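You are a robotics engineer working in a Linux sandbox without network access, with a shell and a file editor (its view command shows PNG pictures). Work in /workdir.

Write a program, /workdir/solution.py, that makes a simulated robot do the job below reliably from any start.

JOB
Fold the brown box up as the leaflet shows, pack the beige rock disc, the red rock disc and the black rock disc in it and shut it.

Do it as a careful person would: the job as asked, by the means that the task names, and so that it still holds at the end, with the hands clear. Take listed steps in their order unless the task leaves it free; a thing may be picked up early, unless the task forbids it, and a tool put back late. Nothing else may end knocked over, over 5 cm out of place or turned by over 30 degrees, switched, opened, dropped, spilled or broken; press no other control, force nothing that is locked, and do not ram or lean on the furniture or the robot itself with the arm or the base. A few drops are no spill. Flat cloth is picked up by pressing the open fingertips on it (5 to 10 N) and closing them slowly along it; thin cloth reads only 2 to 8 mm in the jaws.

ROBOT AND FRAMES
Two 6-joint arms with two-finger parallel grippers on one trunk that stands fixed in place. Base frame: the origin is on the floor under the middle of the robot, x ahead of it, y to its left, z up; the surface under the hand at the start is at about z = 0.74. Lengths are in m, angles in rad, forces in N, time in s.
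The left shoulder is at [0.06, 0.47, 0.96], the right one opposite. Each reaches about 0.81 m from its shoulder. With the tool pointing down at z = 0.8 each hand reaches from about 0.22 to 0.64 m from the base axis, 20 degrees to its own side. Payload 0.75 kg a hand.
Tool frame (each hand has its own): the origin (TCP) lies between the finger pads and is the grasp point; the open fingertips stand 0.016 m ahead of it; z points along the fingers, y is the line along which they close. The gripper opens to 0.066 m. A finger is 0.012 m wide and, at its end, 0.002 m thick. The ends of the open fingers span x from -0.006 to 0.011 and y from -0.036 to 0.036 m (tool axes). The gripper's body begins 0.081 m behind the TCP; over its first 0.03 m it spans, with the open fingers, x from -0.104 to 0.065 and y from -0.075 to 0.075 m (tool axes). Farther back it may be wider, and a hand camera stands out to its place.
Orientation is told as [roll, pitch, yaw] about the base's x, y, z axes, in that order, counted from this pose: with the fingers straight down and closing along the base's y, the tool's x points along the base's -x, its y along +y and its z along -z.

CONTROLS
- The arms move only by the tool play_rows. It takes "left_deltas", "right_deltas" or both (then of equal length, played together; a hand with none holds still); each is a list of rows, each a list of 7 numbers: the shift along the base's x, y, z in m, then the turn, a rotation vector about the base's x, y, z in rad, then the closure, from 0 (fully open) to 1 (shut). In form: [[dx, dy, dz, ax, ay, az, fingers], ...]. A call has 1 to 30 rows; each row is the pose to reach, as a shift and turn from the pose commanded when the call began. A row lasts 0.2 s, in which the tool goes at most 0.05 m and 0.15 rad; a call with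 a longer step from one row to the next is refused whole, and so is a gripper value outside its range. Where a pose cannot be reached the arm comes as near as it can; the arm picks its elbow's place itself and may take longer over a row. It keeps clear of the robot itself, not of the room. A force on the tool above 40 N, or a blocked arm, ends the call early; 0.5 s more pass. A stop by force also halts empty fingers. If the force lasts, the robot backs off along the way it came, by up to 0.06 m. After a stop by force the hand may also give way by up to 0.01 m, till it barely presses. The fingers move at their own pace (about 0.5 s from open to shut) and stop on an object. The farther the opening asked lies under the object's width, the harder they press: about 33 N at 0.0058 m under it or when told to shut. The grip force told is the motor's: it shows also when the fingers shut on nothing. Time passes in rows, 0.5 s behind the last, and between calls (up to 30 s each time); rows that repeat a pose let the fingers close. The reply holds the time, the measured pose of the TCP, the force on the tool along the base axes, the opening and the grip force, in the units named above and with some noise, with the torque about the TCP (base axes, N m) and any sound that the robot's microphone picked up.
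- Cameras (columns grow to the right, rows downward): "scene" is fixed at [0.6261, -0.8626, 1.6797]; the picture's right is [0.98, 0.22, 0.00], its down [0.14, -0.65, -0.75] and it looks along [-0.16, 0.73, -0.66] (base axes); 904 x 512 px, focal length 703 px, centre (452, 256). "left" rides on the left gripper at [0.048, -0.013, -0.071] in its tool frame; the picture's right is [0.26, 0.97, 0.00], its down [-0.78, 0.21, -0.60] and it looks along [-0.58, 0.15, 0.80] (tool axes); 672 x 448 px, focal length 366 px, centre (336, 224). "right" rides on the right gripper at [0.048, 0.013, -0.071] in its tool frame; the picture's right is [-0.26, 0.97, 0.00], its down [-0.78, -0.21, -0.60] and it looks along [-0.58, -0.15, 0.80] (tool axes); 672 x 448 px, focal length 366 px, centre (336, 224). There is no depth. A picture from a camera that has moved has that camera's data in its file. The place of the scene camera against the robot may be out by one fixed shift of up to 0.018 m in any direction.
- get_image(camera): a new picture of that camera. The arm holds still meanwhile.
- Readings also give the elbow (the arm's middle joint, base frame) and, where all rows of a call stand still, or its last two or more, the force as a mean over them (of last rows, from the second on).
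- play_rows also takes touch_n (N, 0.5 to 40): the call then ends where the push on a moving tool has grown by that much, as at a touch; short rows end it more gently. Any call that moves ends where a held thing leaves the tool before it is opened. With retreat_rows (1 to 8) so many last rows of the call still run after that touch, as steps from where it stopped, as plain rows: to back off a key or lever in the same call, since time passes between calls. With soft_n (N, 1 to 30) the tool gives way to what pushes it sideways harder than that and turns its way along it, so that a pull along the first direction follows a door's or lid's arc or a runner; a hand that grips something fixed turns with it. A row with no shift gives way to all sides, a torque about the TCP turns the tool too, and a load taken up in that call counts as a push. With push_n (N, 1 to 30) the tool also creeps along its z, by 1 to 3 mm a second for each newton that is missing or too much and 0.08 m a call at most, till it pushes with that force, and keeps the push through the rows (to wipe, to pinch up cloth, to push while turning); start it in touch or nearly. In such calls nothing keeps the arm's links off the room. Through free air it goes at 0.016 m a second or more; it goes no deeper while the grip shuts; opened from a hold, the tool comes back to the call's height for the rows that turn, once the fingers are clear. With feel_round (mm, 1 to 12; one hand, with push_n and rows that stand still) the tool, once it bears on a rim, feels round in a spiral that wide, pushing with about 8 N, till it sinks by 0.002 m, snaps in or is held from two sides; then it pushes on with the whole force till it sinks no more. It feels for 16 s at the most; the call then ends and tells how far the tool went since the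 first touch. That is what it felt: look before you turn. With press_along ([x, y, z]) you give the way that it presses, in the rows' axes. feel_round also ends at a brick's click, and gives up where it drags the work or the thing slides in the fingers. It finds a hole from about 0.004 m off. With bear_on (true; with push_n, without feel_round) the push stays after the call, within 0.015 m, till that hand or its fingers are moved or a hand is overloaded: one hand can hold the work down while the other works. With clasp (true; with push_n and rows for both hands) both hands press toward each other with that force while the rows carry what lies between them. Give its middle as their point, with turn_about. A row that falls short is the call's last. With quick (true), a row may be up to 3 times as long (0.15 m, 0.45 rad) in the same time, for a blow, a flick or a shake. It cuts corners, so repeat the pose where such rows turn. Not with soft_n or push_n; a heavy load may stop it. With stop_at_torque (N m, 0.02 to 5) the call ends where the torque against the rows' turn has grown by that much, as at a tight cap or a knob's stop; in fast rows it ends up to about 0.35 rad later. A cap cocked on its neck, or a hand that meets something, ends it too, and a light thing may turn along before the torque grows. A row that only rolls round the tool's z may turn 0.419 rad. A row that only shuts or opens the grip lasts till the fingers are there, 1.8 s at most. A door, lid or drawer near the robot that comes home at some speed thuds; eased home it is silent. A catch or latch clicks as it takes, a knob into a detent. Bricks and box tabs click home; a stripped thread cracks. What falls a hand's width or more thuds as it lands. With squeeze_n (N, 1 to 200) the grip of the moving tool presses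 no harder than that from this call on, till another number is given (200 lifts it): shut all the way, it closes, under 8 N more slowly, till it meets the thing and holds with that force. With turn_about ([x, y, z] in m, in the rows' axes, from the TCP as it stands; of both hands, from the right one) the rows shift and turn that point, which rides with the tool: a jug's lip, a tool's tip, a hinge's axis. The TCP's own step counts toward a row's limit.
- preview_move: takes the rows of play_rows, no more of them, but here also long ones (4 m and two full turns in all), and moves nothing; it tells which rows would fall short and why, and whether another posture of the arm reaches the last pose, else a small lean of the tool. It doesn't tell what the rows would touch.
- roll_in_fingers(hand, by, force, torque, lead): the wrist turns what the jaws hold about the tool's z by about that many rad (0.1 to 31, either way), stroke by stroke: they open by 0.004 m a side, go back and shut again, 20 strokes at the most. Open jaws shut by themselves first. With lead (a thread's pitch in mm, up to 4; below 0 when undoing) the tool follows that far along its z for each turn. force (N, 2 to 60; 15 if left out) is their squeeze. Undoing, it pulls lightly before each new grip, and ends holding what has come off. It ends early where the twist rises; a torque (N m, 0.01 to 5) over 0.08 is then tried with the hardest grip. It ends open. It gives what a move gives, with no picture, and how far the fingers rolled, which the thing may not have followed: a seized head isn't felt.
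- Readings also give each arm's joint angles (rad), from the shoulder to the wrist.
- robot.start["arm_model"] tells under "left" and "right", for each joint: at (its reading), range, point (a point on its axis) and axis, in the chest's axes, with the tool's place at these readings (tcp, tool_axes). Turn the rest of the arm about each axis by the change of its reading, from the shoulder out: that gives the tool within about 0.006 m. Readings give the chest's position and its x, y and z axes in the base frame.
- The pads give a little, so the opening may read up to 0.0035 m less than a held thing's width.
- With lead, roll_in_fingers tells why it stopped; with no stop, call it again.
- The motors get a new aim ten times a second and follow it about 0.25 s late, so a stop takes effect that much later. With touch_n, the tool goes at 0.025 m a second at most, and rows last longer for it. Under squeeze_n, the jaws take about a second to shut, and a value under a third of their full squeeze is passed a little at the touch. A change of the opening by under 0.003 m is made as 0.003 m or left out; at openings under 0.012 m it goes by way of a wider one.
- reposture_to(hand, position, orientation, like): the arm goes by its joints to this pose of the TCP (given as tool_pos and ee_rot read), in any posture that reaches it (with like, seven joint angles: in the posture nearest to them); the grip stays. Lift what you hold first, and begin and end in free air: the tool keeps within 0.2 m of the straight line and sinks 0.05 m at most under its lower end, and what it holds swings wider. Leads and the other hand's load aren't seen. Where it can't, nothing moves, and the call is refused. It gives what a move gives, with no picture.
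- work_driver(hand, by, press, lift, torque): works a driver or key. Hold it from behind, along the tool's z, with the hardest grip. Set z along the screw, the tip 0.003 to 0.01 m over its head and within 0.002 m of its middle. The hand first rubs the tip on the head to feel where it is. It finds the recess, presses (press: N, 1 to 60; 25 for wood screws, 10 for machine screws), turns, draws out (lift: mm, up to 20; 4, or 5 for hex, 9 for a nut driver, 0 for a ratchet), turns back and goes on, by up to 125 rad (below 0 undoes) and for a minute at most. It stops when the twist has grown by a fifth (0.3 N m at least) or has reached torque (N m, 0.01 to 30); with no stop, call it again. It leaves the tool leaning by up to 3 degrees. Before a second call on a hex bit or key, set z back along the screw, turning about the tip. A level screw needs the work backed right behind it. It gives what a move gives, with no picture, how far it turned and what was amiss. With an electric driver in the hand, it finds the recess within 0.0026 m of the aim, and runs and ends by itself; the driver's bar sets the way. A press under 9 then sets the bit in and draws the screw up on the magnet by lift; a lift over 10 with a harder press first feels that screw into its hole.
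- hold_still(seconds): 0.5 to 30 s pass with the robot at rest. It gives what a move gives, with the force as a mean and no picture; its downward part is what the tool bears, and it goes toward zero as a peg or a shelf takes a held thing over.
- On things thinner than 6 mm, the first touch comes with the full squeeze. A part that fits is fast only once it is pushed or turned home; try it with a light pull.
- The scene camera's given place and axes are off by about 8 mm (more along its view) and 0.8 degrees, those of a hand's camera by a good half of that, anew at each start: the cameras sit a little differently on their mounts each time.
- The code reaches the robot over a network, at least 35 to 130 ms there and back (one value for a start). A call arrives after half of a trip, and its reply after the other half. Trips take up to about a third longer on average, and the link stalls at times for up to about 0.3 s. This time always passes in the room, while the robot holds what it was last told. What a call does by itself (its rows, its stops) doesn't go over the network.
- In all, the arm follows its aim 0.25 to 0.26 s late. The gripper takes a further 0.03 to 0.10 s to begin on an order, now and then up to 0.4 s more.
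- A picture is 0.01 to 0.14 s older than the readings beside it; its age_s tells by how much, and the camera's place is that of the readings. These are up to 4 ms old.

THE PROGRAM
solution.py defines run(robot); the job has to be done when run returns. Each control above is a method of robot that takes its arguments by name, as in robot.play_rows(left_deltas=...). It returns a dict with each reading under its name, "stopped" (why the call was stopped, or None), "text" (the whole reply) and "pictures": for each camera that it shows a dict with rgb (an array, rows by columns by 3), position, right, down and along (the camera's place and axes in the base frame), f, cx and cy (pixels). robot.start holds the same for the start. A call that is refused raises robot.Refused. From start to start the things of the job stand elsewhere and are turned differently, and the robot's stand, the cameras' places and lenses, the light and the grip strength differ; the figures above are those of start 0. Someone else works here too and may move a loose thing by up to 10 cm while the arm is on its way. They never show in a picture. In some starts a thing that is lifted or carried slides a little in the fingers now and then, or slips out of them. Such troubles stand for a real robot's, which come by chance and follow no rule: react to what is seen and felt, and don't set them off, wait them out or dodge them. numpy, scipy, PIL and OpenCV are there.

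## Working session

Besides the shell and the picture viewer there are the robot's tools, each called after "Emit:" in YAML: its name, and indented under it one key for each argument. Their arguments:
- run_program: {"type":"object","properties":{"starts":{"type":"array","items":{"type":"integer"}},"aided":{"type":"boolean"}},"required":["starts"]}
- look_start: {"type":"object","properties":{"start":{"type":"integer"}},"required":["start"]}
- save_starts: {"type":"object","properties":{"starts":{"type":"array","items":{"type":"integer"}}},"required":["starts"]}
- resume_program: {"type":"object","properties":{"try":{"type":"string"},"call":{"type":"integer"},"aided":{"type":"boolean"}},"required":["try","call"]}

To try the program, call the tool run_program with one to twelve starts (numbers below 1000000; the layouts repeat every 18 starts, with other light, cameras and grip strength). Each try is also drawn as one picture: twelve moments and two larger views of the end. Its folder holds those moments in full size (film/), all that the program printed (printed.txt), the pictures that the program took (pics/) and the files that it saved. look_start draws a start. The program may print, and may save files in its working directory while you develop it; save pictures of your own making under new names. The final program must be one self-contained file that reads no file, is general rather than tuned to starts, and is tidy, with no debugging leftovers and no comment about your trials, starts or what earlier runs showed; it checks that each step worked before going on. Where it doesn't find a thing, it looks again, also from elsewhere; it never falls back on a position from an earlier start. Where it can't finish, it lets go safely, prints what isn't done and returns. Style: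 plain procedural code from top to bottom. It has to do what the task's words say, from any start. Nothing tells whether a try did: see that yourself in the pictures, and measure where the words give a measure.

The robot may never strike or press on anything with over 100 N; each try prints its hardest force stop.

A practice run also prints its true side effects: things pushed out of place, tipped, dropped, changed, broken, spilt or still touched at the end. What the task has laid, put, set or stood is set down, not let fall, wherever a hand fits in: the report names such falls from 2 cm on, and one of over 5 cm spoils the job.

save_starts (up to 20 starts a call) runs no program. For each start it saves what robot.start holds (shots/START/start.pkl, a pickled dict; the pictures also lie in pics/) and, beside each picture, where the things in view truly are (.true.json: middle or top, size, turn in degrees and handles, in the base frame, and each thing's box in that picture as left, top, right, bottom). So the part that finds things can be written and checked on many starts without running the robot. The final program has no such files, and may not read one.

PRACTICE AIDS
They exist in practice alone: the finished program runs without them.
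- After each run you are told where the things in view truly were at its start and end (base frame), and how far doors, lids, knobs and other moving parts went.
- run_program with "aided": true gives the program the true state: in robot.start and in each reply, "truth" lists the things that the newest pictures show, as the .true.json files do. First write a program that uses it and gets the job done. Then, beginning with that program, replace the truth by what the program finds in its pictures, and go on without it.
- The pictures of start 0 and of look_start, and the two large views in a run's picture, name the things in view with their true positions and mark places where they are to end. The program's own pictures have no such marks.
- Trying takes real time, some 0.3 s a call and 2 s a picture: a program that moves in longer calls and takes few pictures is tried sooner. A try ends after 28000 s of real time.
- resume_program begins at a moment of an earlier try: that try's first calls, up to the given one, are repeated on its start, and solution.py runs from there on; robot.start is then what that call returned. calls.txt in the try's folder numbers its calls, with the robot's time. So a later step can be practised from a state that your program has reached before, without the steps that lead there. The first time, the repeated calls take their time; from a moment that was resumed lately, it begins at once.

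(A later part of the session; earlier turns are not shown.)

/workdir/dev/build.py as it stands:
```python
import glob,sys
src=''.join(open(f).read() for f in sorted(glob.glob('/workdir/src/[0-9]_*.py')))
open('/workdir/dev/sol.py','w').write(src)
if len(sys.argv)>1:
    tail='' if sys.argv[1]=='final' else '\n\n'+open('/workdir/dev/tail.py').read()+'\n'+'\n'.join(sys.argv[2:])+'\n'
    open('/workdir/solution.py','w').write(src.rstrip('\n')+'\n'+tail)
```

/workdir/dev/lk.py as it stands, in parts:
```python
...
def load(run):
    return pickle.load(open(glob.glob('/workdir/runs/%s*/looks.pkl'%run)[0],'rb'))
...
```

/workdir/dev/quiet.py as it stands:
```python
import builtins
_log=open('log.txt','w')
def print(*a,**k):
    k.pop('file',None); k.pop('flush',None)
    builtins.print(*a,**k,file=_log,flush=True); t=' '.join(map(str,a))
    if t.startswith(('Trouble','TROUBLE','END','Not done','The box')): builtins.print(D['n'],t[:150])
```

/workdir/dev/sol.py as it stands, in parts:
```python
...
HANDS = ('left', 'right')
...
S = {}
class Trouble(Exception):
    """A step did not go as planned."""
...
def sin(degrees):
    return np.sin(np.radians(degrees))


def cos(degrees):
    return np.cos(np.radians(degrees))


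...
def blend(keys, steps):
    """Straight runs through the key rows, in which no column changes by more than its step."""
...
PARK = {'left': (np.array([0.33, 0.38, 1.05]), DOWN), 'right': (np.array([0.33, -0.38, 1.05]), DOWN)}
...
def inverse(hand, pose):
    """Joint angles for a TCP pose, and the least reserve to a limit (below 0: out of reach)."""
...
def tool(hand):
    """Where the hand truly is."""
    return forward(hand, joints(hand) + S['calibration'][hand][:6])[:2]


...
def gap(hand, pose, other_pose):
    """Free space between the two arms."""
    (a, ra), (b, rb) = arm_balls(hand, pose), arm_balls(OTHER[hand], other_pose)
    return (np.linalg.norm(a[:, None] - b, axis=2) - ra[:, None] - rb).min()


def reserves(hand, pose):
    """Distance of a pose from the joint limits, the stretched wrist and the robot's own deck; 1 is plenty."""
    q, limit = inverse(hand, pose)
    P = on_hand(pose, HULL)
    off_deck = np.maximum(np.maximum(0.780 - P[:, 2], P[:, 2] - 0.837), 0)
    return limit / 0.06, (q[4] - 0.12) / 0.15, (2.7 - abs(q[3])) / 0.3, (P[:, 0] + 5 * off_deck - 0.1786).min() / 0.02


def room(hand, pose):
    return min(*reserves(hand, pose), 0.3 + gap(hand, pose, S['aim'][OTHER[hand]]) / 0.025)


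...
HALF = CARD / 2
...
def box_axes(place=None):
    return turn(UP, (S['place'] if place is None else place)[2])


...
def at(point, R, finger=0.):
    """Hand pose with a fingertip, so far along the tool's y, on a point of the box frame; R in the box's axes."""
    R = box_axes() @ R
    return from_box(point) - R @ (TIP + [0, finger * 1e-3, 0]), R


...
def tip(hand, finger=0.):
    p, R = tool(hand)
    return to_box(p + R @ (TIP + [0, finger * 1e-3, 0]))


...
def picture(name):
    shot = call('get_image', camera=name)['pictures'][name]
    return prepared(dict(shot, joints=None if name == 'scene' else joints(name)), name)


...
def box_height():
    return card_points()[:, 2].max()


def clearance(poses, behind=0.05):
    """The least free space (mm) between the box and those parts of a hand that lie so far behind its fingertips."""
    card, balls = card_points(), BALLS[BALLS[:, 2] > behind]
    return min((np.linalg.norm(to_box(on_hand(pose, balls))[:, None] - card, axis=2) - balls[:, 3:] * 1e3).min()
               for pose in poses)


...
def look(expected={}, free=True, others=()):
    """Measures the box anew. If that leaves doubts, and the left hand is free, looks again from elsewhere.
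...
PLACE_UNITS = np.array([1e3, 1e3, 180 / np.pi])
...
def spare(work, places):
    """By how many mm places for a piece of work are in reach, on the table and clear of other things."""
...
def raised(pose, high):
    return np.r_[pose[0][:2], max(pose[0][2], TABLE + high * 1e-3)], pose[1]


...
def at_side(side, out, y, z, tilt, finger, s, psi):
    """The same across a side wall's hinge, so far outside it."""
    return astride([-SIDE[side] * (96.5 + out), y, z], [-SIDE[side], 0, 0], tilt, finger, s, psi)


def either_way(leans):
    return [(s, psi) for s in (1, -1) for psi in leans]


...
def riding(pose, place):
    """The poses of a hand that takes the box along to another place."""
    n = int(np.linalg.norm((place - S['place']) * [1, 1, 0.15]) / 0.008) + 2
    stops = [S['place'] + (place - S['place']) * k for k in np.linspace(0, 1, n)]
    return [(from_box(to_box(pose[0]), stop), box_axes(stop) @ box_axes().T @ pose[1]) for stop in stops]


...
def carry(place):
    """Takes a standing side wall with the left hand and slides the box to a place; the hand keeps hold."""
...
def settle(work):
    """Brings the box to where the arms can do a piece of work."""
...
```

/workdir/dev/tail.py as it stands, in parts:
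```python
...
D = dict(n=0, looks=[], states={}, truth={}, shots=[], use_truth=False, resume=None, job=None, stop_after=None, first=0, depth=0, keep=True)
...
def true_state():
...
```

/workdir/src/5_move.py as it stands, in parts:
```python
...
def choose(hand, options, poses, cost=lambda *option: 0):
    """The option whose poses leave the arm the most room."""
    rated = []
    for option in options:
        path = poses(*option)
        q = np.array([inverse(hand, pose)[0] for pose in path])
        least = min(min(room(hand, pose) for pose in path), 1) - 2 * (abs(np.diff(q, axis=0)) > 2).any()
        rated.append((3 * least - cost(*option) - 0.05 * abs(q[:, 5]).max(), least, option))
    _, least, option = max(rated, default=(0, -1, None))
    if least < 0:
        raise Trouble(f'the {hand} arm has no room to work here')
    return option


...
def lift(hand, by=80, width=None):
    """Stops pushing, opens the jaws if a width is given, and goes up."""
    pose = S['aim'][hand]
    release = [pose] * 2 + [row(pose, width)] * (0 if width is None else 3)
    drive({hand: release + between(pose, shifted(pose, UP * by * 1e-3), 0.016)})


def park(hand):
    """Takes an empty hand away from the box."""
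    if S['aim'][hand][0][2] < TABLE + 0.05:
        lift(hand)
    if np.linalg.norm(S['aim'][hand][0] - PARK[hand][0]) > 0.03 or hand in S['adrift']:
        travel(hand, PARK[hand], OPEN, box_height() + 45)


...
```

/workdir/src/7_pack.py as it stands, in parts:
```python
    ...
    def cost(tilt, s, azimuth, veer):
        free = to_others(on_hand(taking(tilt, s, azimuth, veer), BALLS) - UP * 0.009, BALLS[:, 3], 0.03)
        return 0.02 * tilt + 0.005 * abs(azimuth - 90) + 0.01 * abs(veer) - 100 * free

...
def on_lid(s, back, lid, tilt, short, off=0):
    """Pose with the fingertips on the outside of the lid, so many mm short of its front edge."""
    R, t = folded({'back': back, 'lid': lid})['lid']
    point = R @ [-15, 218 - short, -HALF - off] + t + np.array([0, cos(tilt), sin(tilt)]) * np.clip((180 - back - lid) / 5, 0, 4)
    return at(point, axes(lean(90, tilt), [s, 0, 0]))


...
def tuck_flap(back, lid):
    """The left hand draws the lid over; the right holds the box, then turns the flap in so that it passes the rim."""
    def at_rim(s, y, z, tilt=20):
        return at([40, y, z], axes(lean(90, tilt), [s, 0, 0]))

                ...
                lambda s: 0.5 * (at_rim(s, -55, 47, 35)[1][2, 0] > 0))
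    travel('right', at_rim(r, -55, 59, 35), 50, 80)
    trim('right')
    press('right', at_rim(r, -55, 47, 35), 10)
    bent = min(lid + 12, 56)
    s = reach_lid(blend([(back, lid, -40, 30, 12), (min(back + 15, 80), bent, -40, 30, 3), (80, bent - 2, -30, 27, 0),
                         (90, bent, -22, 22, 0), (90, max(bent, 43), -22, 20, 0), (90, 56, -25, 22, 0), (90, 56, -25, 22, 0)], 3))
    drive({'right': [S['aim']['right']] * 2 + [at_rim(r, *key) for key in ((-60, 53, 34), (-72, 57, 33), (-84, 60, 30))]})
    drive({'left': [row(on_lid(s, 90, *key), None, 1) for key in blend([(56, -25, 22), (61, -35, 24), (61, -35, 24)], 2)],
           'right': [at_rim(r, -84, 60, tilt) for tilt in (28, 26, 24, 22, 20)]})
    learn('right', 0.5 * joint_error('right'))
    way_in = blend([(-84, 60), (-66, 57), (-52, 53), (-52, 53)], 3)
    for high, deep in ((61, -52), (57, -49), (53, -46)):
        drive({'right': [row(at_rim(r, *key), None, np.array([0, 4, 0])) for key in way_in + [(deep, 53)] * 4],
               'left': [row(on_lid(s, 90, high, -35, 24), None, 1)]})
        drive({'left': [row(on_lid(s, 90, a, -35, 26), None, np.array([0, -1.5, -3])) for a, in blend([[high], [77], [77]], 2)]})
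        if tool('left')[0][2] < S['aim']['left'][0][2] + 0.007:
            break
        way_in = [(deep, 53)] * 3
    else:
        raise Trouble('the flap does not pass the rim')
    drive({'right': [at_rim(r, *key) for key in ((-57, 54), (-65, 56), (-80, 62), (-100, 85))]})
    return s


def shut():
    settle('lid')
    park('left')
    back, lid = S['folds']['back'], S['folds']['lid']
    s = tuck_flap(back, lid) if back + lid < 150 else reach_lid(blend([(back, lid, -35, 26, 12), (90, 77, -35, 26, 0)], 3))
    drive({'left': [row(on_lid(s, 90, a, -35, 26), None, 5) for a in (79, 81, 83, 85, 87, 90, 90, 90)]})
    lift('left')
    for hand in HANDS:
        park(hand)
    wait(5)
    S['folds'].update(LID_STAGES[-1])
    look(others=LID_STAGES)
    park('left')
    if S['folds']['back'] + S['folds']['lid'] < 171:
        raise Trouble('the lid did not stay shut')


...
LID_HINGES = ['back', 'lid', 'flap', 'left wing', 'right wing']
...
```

```bash
cd /workdir; cat > dev/t4.py <<'E'
from lk import *
S.update(pickle.load(open('/workdir/runs/131_start302/states.pkl','rb'))[426])
S['place']=np.array((330,43,-24))/PLACE_UNITS; S['aim']=dict(PARK); S['folds'].update(back=47,lid=31)
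place=np.array((315,95,-26))/PLACE_UNITS
print(box_height(), spare('lid',S['place']))
def pose(side, s, psi, r=21):
    angle = S['folds'][side]
    return at_side(side, r * cos(angle), 0, HALF + 1 + r * sin(angle), angle - 90, 0, s, psi)
high = max(box_height() + 35, 90)
for side in HANDS:
  for way in either_way(range(-30, 31, 10)):
    way=(side,*way); path=[raised(pose(*way, 60), high - 40), pose(*way, 60)] + riding(pose(*way), place)[::2]
    print(way, [round(room('left',p),1) for p in path[:4]], np.round(reserves('left',path[0]),1), inverse('left',path[0])[0].round(2), round(clearance([pose(*way)])))
E
cd dev; python3 build.py; python3 t4.py
```

```text
166.01454413138393 [3.4]
('left', 1, -30) [np.float64(7.9), np.float64(0.8), np.float64(-1.3), np.float64(-1.5)] [ 9.2 10.2  7.9 13.7] [ 1.3  0.6  1.3 -0.3  1.6  2.5] 16
('left', 1, -20) [np.float64(8.2), np.float64(1.2), np.float64(0.0), np.float64(-0.2)] [10.   9.   8.2 13.7] [ 1.2  0.5  1.4 -0.2  1.5  2.5] 22
('left', 1, -10) [np.float64(7.9), np.float64(1.3), np.float64(0.5), np.float64(0.3)] [11.1  7.9  8.6 13.8] [ 1.2  0.4  1.6 -0.1  1.3  2.4] -2
('left', 1, 0) [np.float64(6.8), np.float64(1.7), np.float64(0.8), np.float64(0.6)] [12.9  6.8  9.  14.1] [1.1 0.3 1.7 0.  1.1 2.3] -17
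('left', 1, 10) [np.float64(5.9), np.float64(1.7), np.float64(1.1), np.float64(0.9)] [15.4  5.9  8.4 14.1] [1.1 0.3 1.8 0.2 1.  2.1] -30
('left', 1, 20) [np.float64(5.1), np.float64(1.8), np.float64(1.4), np.float64(1.2)] [16.7  5.1  7.7 14. ] [1.  0.2 1.9 0.4 0.9 1.9] -17
('left', 1, 30) [np.float64(4.7), np.float64(1.9), np.float64(1.2), np.float64(1.0)] [17.1  4.7  6.8 13.9] [0.9 0.2 2.  0.7 0.8 1.6] -16
('left', -1, -30) [np.float64(7.9), np.float64(0.7), np.float64(-1.4), np.float64(-1.6)] [ 9.  10.3  7.9 13.5] [ 1.3  0.6  1.3 -0.3  1.7 -0.7] 11
('left', -1, -20) [np.float64(8.2), np.float64(1.1), np.float64(-0.1), np.float64(-0.3)] [11.7  9.1  8.2 13.6] [ 1.2  0.5  1.4 -0.2  1.5 -0.7] 22
('left', -1, -10) [np.float64(8.0), np.float64(1.2), np.float64(0.4), np.float64(0.2)] [13.3  8.   8.6 13.7] [ 1.2  0.4  1.5 -0.1  1.3 -0.8] 24
('left', -1, 0) [np.float64(6.9), np.float64(1.5), np.float64(0.7), np.float64(0.5)] [14.7  6.9  9.  14. ] [ 1.1  0.3  1.6  0.   1.1 -0.8] 5
('left', -1, 10) [np.float64(5.9), np.float64(1.6), np.float64(1.1), np.float64(0.9)] [15.8  5.9  8.5 14. ] [ 1.1  0.3  1.8  0.2  1.  -1. ] -13
('left', -1, 20) [np.float64(5.1), np.float64(1.7), np.float64(1.3), np.float64(1.1)] [16.6  5.1  7.7 13.9] [ 1.   0.2  1.9  0.4  0.9 -1.2] -13
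('left', -1, 30) [np.float64(4.7), np.float64(1.8), np.float64(1.1), np.float64(0.9)] [16.9  4.7  6.9 13.8] [ 0.9  0.2  2.   0.6  0.8 -1.5] -14
('right', 1, -30) [np.float64(7.2), np.float64(5.7), np.float64(4.6), np.float64(5.3)] [ 7.5  7.4  7.2 22.6] [ 0.8  0.8  1.   0.5  1.2 -1.4] -14
('right', 1, -20) [np.float64(5.6), np.float64(5.3), np.float64(4.3), np.float64(5.1)] [ 5.6  8.1  7.9 22.7] [ 0.8  0.8  0.9  0.3  1.3 -1.2] -12
('right', 1, -10) [np.float64(2.9), np.float64(4.3), np.float64(3.4), np.float64(4.4)] [ 2.9  9.1  8.5 22.8] [ 0.9  0.9  0.7  0.2  1.5 -1.1] -12
('right', 1, 0) [np.float64(-0.0), np.float64(2.3), np.float64(1.8), np.float64(3.2)] [-0.  11.1  9.  22.8] [ 0.9  1.1  0.2 -0.   1.8 -1.1] 5
('right', 1, 10) [np.float64(-3.0), np.float64(-0.8), np.float64(-1.8), np.float64(1.1)] [-3.  11.6  8.5 22.5] [ 1.   1.1  0.2 -0.1  1.9 -1.1] 24
('right', 1, 20) [np.float64(-5.9), np.float64(-4.0), np.float64(-3.7), np.float64(-2.1)] [-5.9 12.1  8.  22.4] [ 1.   1.1  0.2 -0.3  1.9 -1.1] 22
('right', 1, 30) [np.float64(-8.7), np.float64(-7.1), np.float64(-7.0), np.float64(-4.5)] [-8.7 12.7  7.5 22.4] [ 1.1  1.2  0.2 -0.5  2.  -1.1] 11
('right', -1, -30) [np.float64(7.2), np.float64(5.8), np.float64(4.6), np.float64(5.3)] [ 7.6  7.4  7.2 22.8] [0.7 0.8 1.  0.5 1.2 1.7] -16
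('right', -1, -20) [np.float64(5.9), np.float64(5.4), np.float64(4.4), np.float64(5.2)] [ 5.9  8.1  7.9 22.8] [0.8 0.8 0.9 0.3 1.3 1.9] -17
('right', -1, -10) [np.float64(3.3), np.float64(4.5), np.float64(3.6), np.float64(4.6)] [ 3.3  9.1  8.5 23. ] [0.8 0.9 0.7 0.2 1.5 2. ] -30
('right', -1, 0) [np.float64(0.4), np.float64(2.7), np.float64(2.1), np.float64(3.5)] [ 0.4 10.6  9.  22.9] [ 0.9  1.1  0.4 -0.   1.7  2.1] -17
('right', -1, 10) [np.float64(-2.5), np.float64(-0.7), np.float64(-1.5), np.float64(1.6)] [-2.5 11.6  8.5 22.6] [ 1.   1.1  0.2 -0.2  1.9  2.1] -2
('right', -1, 20) [np.float64(-5.4), np.float64(-3.5), np.float64(-3.2), np.float64(-2.1)] [-5.4 12.1  8.  22.5] [ 1.   1.1  0.2 -0.3  1.9  2.1] 22
('right', -1, 30) [np.float64(-8.2), np.float64(-6.6), np.float64(-6.5), np.float64(-4.0)] [-8.2 12.6  7.5 22.5] [ 1.1  1.2  0.2 -0.5  2.   2.1] 16
```

```bash
cd /workdir; python3 - <<'E'
p='src/7_pack.py'; s=open(p).read()
s=s.replace("point = R @ [-15, 218 - short, -HALF - off]","point = R @ [-25, 218 - short, -HALF - off]")
s=s.replace('''    def at_rim(s, y, z, tilt=20):
        return at([40, y, z]''','''    def at_rim(s, y, z, tilt=25):
        return at([45, y, z]''')
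s=s.replace("blend([(56, -25, 22), (61, -35, 24), (61, -35, 24)], 2)","blend([(56, -25, 22), (61, -40, 24), (61, -40, 24)], 2)")
s=s.replace("for tilt in (28, 26, 24, 22, 20)]})","for tilt in (29, 28, 27, 26, 25)]})")
s=s.replace("on_lid(s, 90, high, -35, 24)","on_lid(s, 90, high, -40, 24)").replace("on_lid(s, 90, a, -35, 26)","on_lid(s, 90, a, -40, 26)")
s=s.replace("[(back, lid, -35, 26, 12), (90, 77, -35, 26, 0)]","[(back, lid, -40, 26, 12), (90, 77, -40, 26, 0)]")
s=s.replace('''def shut():
    settle('lid')
''','''def shut():
    if spare('lid', S['place'])[0] < -5:
        settle('lid')
''')
open(p,'w').write(s)
p='src/5_move.py'; s=open(p).read()
s=s.replace('''        rated.append((3 * least - cost(*option) - 0.05 * abs(q[:, 5]).max(), least, option))
    _, least, option = max(rated, default=(0, -1, None))
    if least < 0:
        raise Trouble(f'the {hand} arm has no room to work here')
    return option
''','''        if least >= 0:
            rated.append((3 * least - cost(*option) - 0.05 * abs(q[:, 5]).max(), option))
    if not rated:
        raise Trouble(f'the {hand} arm has no room to work here')
    return max(rated)[1]
''')
open(p,'w').write(s)
E
cat > dev/x7.py <<'E'
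_drive=drive
def drive(paths,squeeze=None):
    _drive(paths,squeeze)
    who=traceback.extract_stack()[-2].name
    if who in ('tuck_flap','shut','reach_lid'):
        D['truth']={}; picture('scene'); pl,f=true_state()
        print('  ',D['n'],who,[f.get(k) for k in ('back','lid','flap')],'gap %.0f'%(gap('left',tool('left'),tool('right'))*1e3),*[x for h in paths for x in (h[0],tip(h),(np.array(S['reading'][h+'_ft_force'])@box_axes()).round())])
def job():
    if D.get('to'):
        park('right'); carry(np.array(D['to'])/PLACE_UNITS); lift('left',70,30); look()
    S['loose']=LID_HINGES; shut()
D['job']=job
E
python3 dev/build.py dev "$(cat dev/x7.py)" "D['resume']=('131_start302',426); D['to']=(332,46,-24)"
```

```text
(no output)
```

Emit:
resume_program:
  try: "131_start302"
  call: 426
  aided: true

```text
start 302: the program ran to its end; ended at 954 s after 41 calls; force stops 0; side effects: none; picture: runs/140_start302/film.png
truly, at the start (base frame, m): brown box middle [0.313, 0.075, 0.741], turned -62.0 degrees; rock disc middle [0.487, -0.065, 0.753], turned -168.0 degrees; brown box inside top [0.314, 0.076, 0.743], turned -62.0 degrees; rock disc middle [0.524, -0.136, 0.753], turned -153.0 degrees; rock disc middle [0.56, -0.207, 0.753], turned -138.0 degrees; brown box right front ear middle [0.294, -0.069, 0.741], turned to -0.0 degrees (shut 90.0, open 0.0); brown box front wall middle [0.24, 0.036, 0.741], turned to -0.0 degrees (shut 90.0, open 0.0); disc tray middle [0.524, -0.136, 0.744], turned -153.0 degrees; brown box right side middle [0.369, -0.029, 0.741], turned to 0.0 degrees (shut 90.0, open 0.0); brown box wall top middle [0.218, 0.024, 0.741], turned to -0.0 degrees (shut 90.0, open 0.0); brown box inner wall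 middle [0.196, 0.012, 0.741], turned to -0.0 degrees (shut 90.0, open 0.0); brown box back wall middle [0.386, 0.114, 0.741], turned to -0.0 degrees (shut 90.0, open 0.0); brown box left side middle [0.257, 0.179, 0.741], turned to 0.0 degrees (shut 90.0, open 0.0); brown box left front ear middle [0.182, 0.139, 0.741], turned to -0.0 degrees (shut 90.0, open 0.0); brown box left back ear middle [0.33, 0.218, 0.741], turned to 0.0 degrees (shut 90.0, open 0.0); brown box right back ear middle [0.441, 0.01, 0.741], turned to 0.0 degrees (shut 90.0, open 0.0)
truly, at the end (base frame, m): brown box inside top [0.338, 0.05, 0.743], turned -21.0 degrees; disc box leaflet middle [0.656, 0.424, 0.873], turned -52.0 degrees; brown box back wall middle [0.36, 0.106, 0.763], turned to 87.2 degrees (shut 90.0, open 0.0); brown box left lid wing middle [0.253, 0.086, 0.766], turned to 87.8 degrees (shut 90.0, open 0.0); brown box left side middle [0.247, 0.082, 0.763], turned to 90.8 degrees (shut 90.0, open 0.0); brown box lid middle [0.34, 0.055, 0.782], turned to 95.6 degrees (shut 90.0, open 0.0); disc tray middle [0.526, -0.138, 0.744], turned -153.0 degrees
truly, parts that move: brown box right front ear turns from 90 (shut) to 0 (open) degrees: -0 at the start, -57.8 to 147.2 on the way, 89.5 at the end; brown box front wall turns from 90 (shut) to 0 (open) degrees: -0 at the start, -1.8 to 91.1 on the way, 89.3 at the end; brown box right side turns from 90 (shut) to 0 (open) degrees: 0 at the start, 0 to 156.9 on the way, 89.8 at the end; brown box wall top turns from 90 (shut) to 0 (open) degrees: -0 at the start, -0.2 to 98.3 on the way, 90.8 at the end; brown box inner wall turns from 90 (shut) to 0 (open) degrees: -0 at the start, -0 to 106.7 on the way, 88.3 at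 the end; brown box back wall turns from 90 (shut) to 0 (open) degrees: -0 at the start, -0.3 to 88.3 on the way, 87.2 at the end; brown box left side turns from 90 (shut) to 0 (open) degrees: 0 at the start, 0 to 152.6 on the way, 90.8 at the end; brown box left front ear turns from 90 (shut) to 0 (open) degrees: -0 at the start, -44.8 to 147.5 on the way, 89.6 at the end
427 t=862 carry([0.332, 0.046, -24.002],)
      grip left 1.9 [-0.2  0.5 -1.1]
    436 look moved [0.5 2.1 0.2] err [0.5 2.1 0.2] left 91, left back ear 90, top 91, left wing 88, front 89, back 18, lid 25(+4), right back ear 85, flap 61, right 89, right wing 91, inner 88 cpu 0.5
   447 reach_lid [83.5, 62.8, 60.8] gap 30 l [-24.1  -8.9  97.2] [-0.  3.  6.]
   449 tuck_flap [83.7, 63.4, 58.2] gap 38 r [ 44.4 -83.6  58.6] [ 2.  6. -4.]
   451 tuck_flap [84.6, 68.7, 58.2] gap 48 l [-25.1 -13.5  86.7] [ 2. -1.  3.] r [ 44.2 -84.5  58.6] [-1. -6.  1.]
   453 tuck_flap [83.4, 69.9, 87.3] gap 26 r [ 46.5 -52.8  50.6] [ -0. -11.  -2.] l [-22.4  -9.9  86.9] [-1.  2.  7.]
   455 tuck_flap [86.1, 84.4, 91.3] gap 26 l [-25.9 -22.   63.3] [-1.  2.  3.]
   457 tuck_flap [86.1, 84.5, 91.3] gap 75 r [ 44.9 -98.3  85.9] [ 1.  5. -3.]
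   459 shut [88.3, 95.1, None] gap 83 l [-25.7 -23.4  44.4] [-6.  3.  8.]
463 t=938 overlook('left', [0.332, 0.048, 0.74], np.float64(0.2571622292937703))
    466 look moved [5.1 1.9 2.8] err [ 0.6  2.  -0.3] lid 96, back 87, right back ear 89(-5), flap 84(-47) cpu 9.2 [0.98, 0.68, 0.98, 0.96, 0.98]
END calls 467 t 953.5
```

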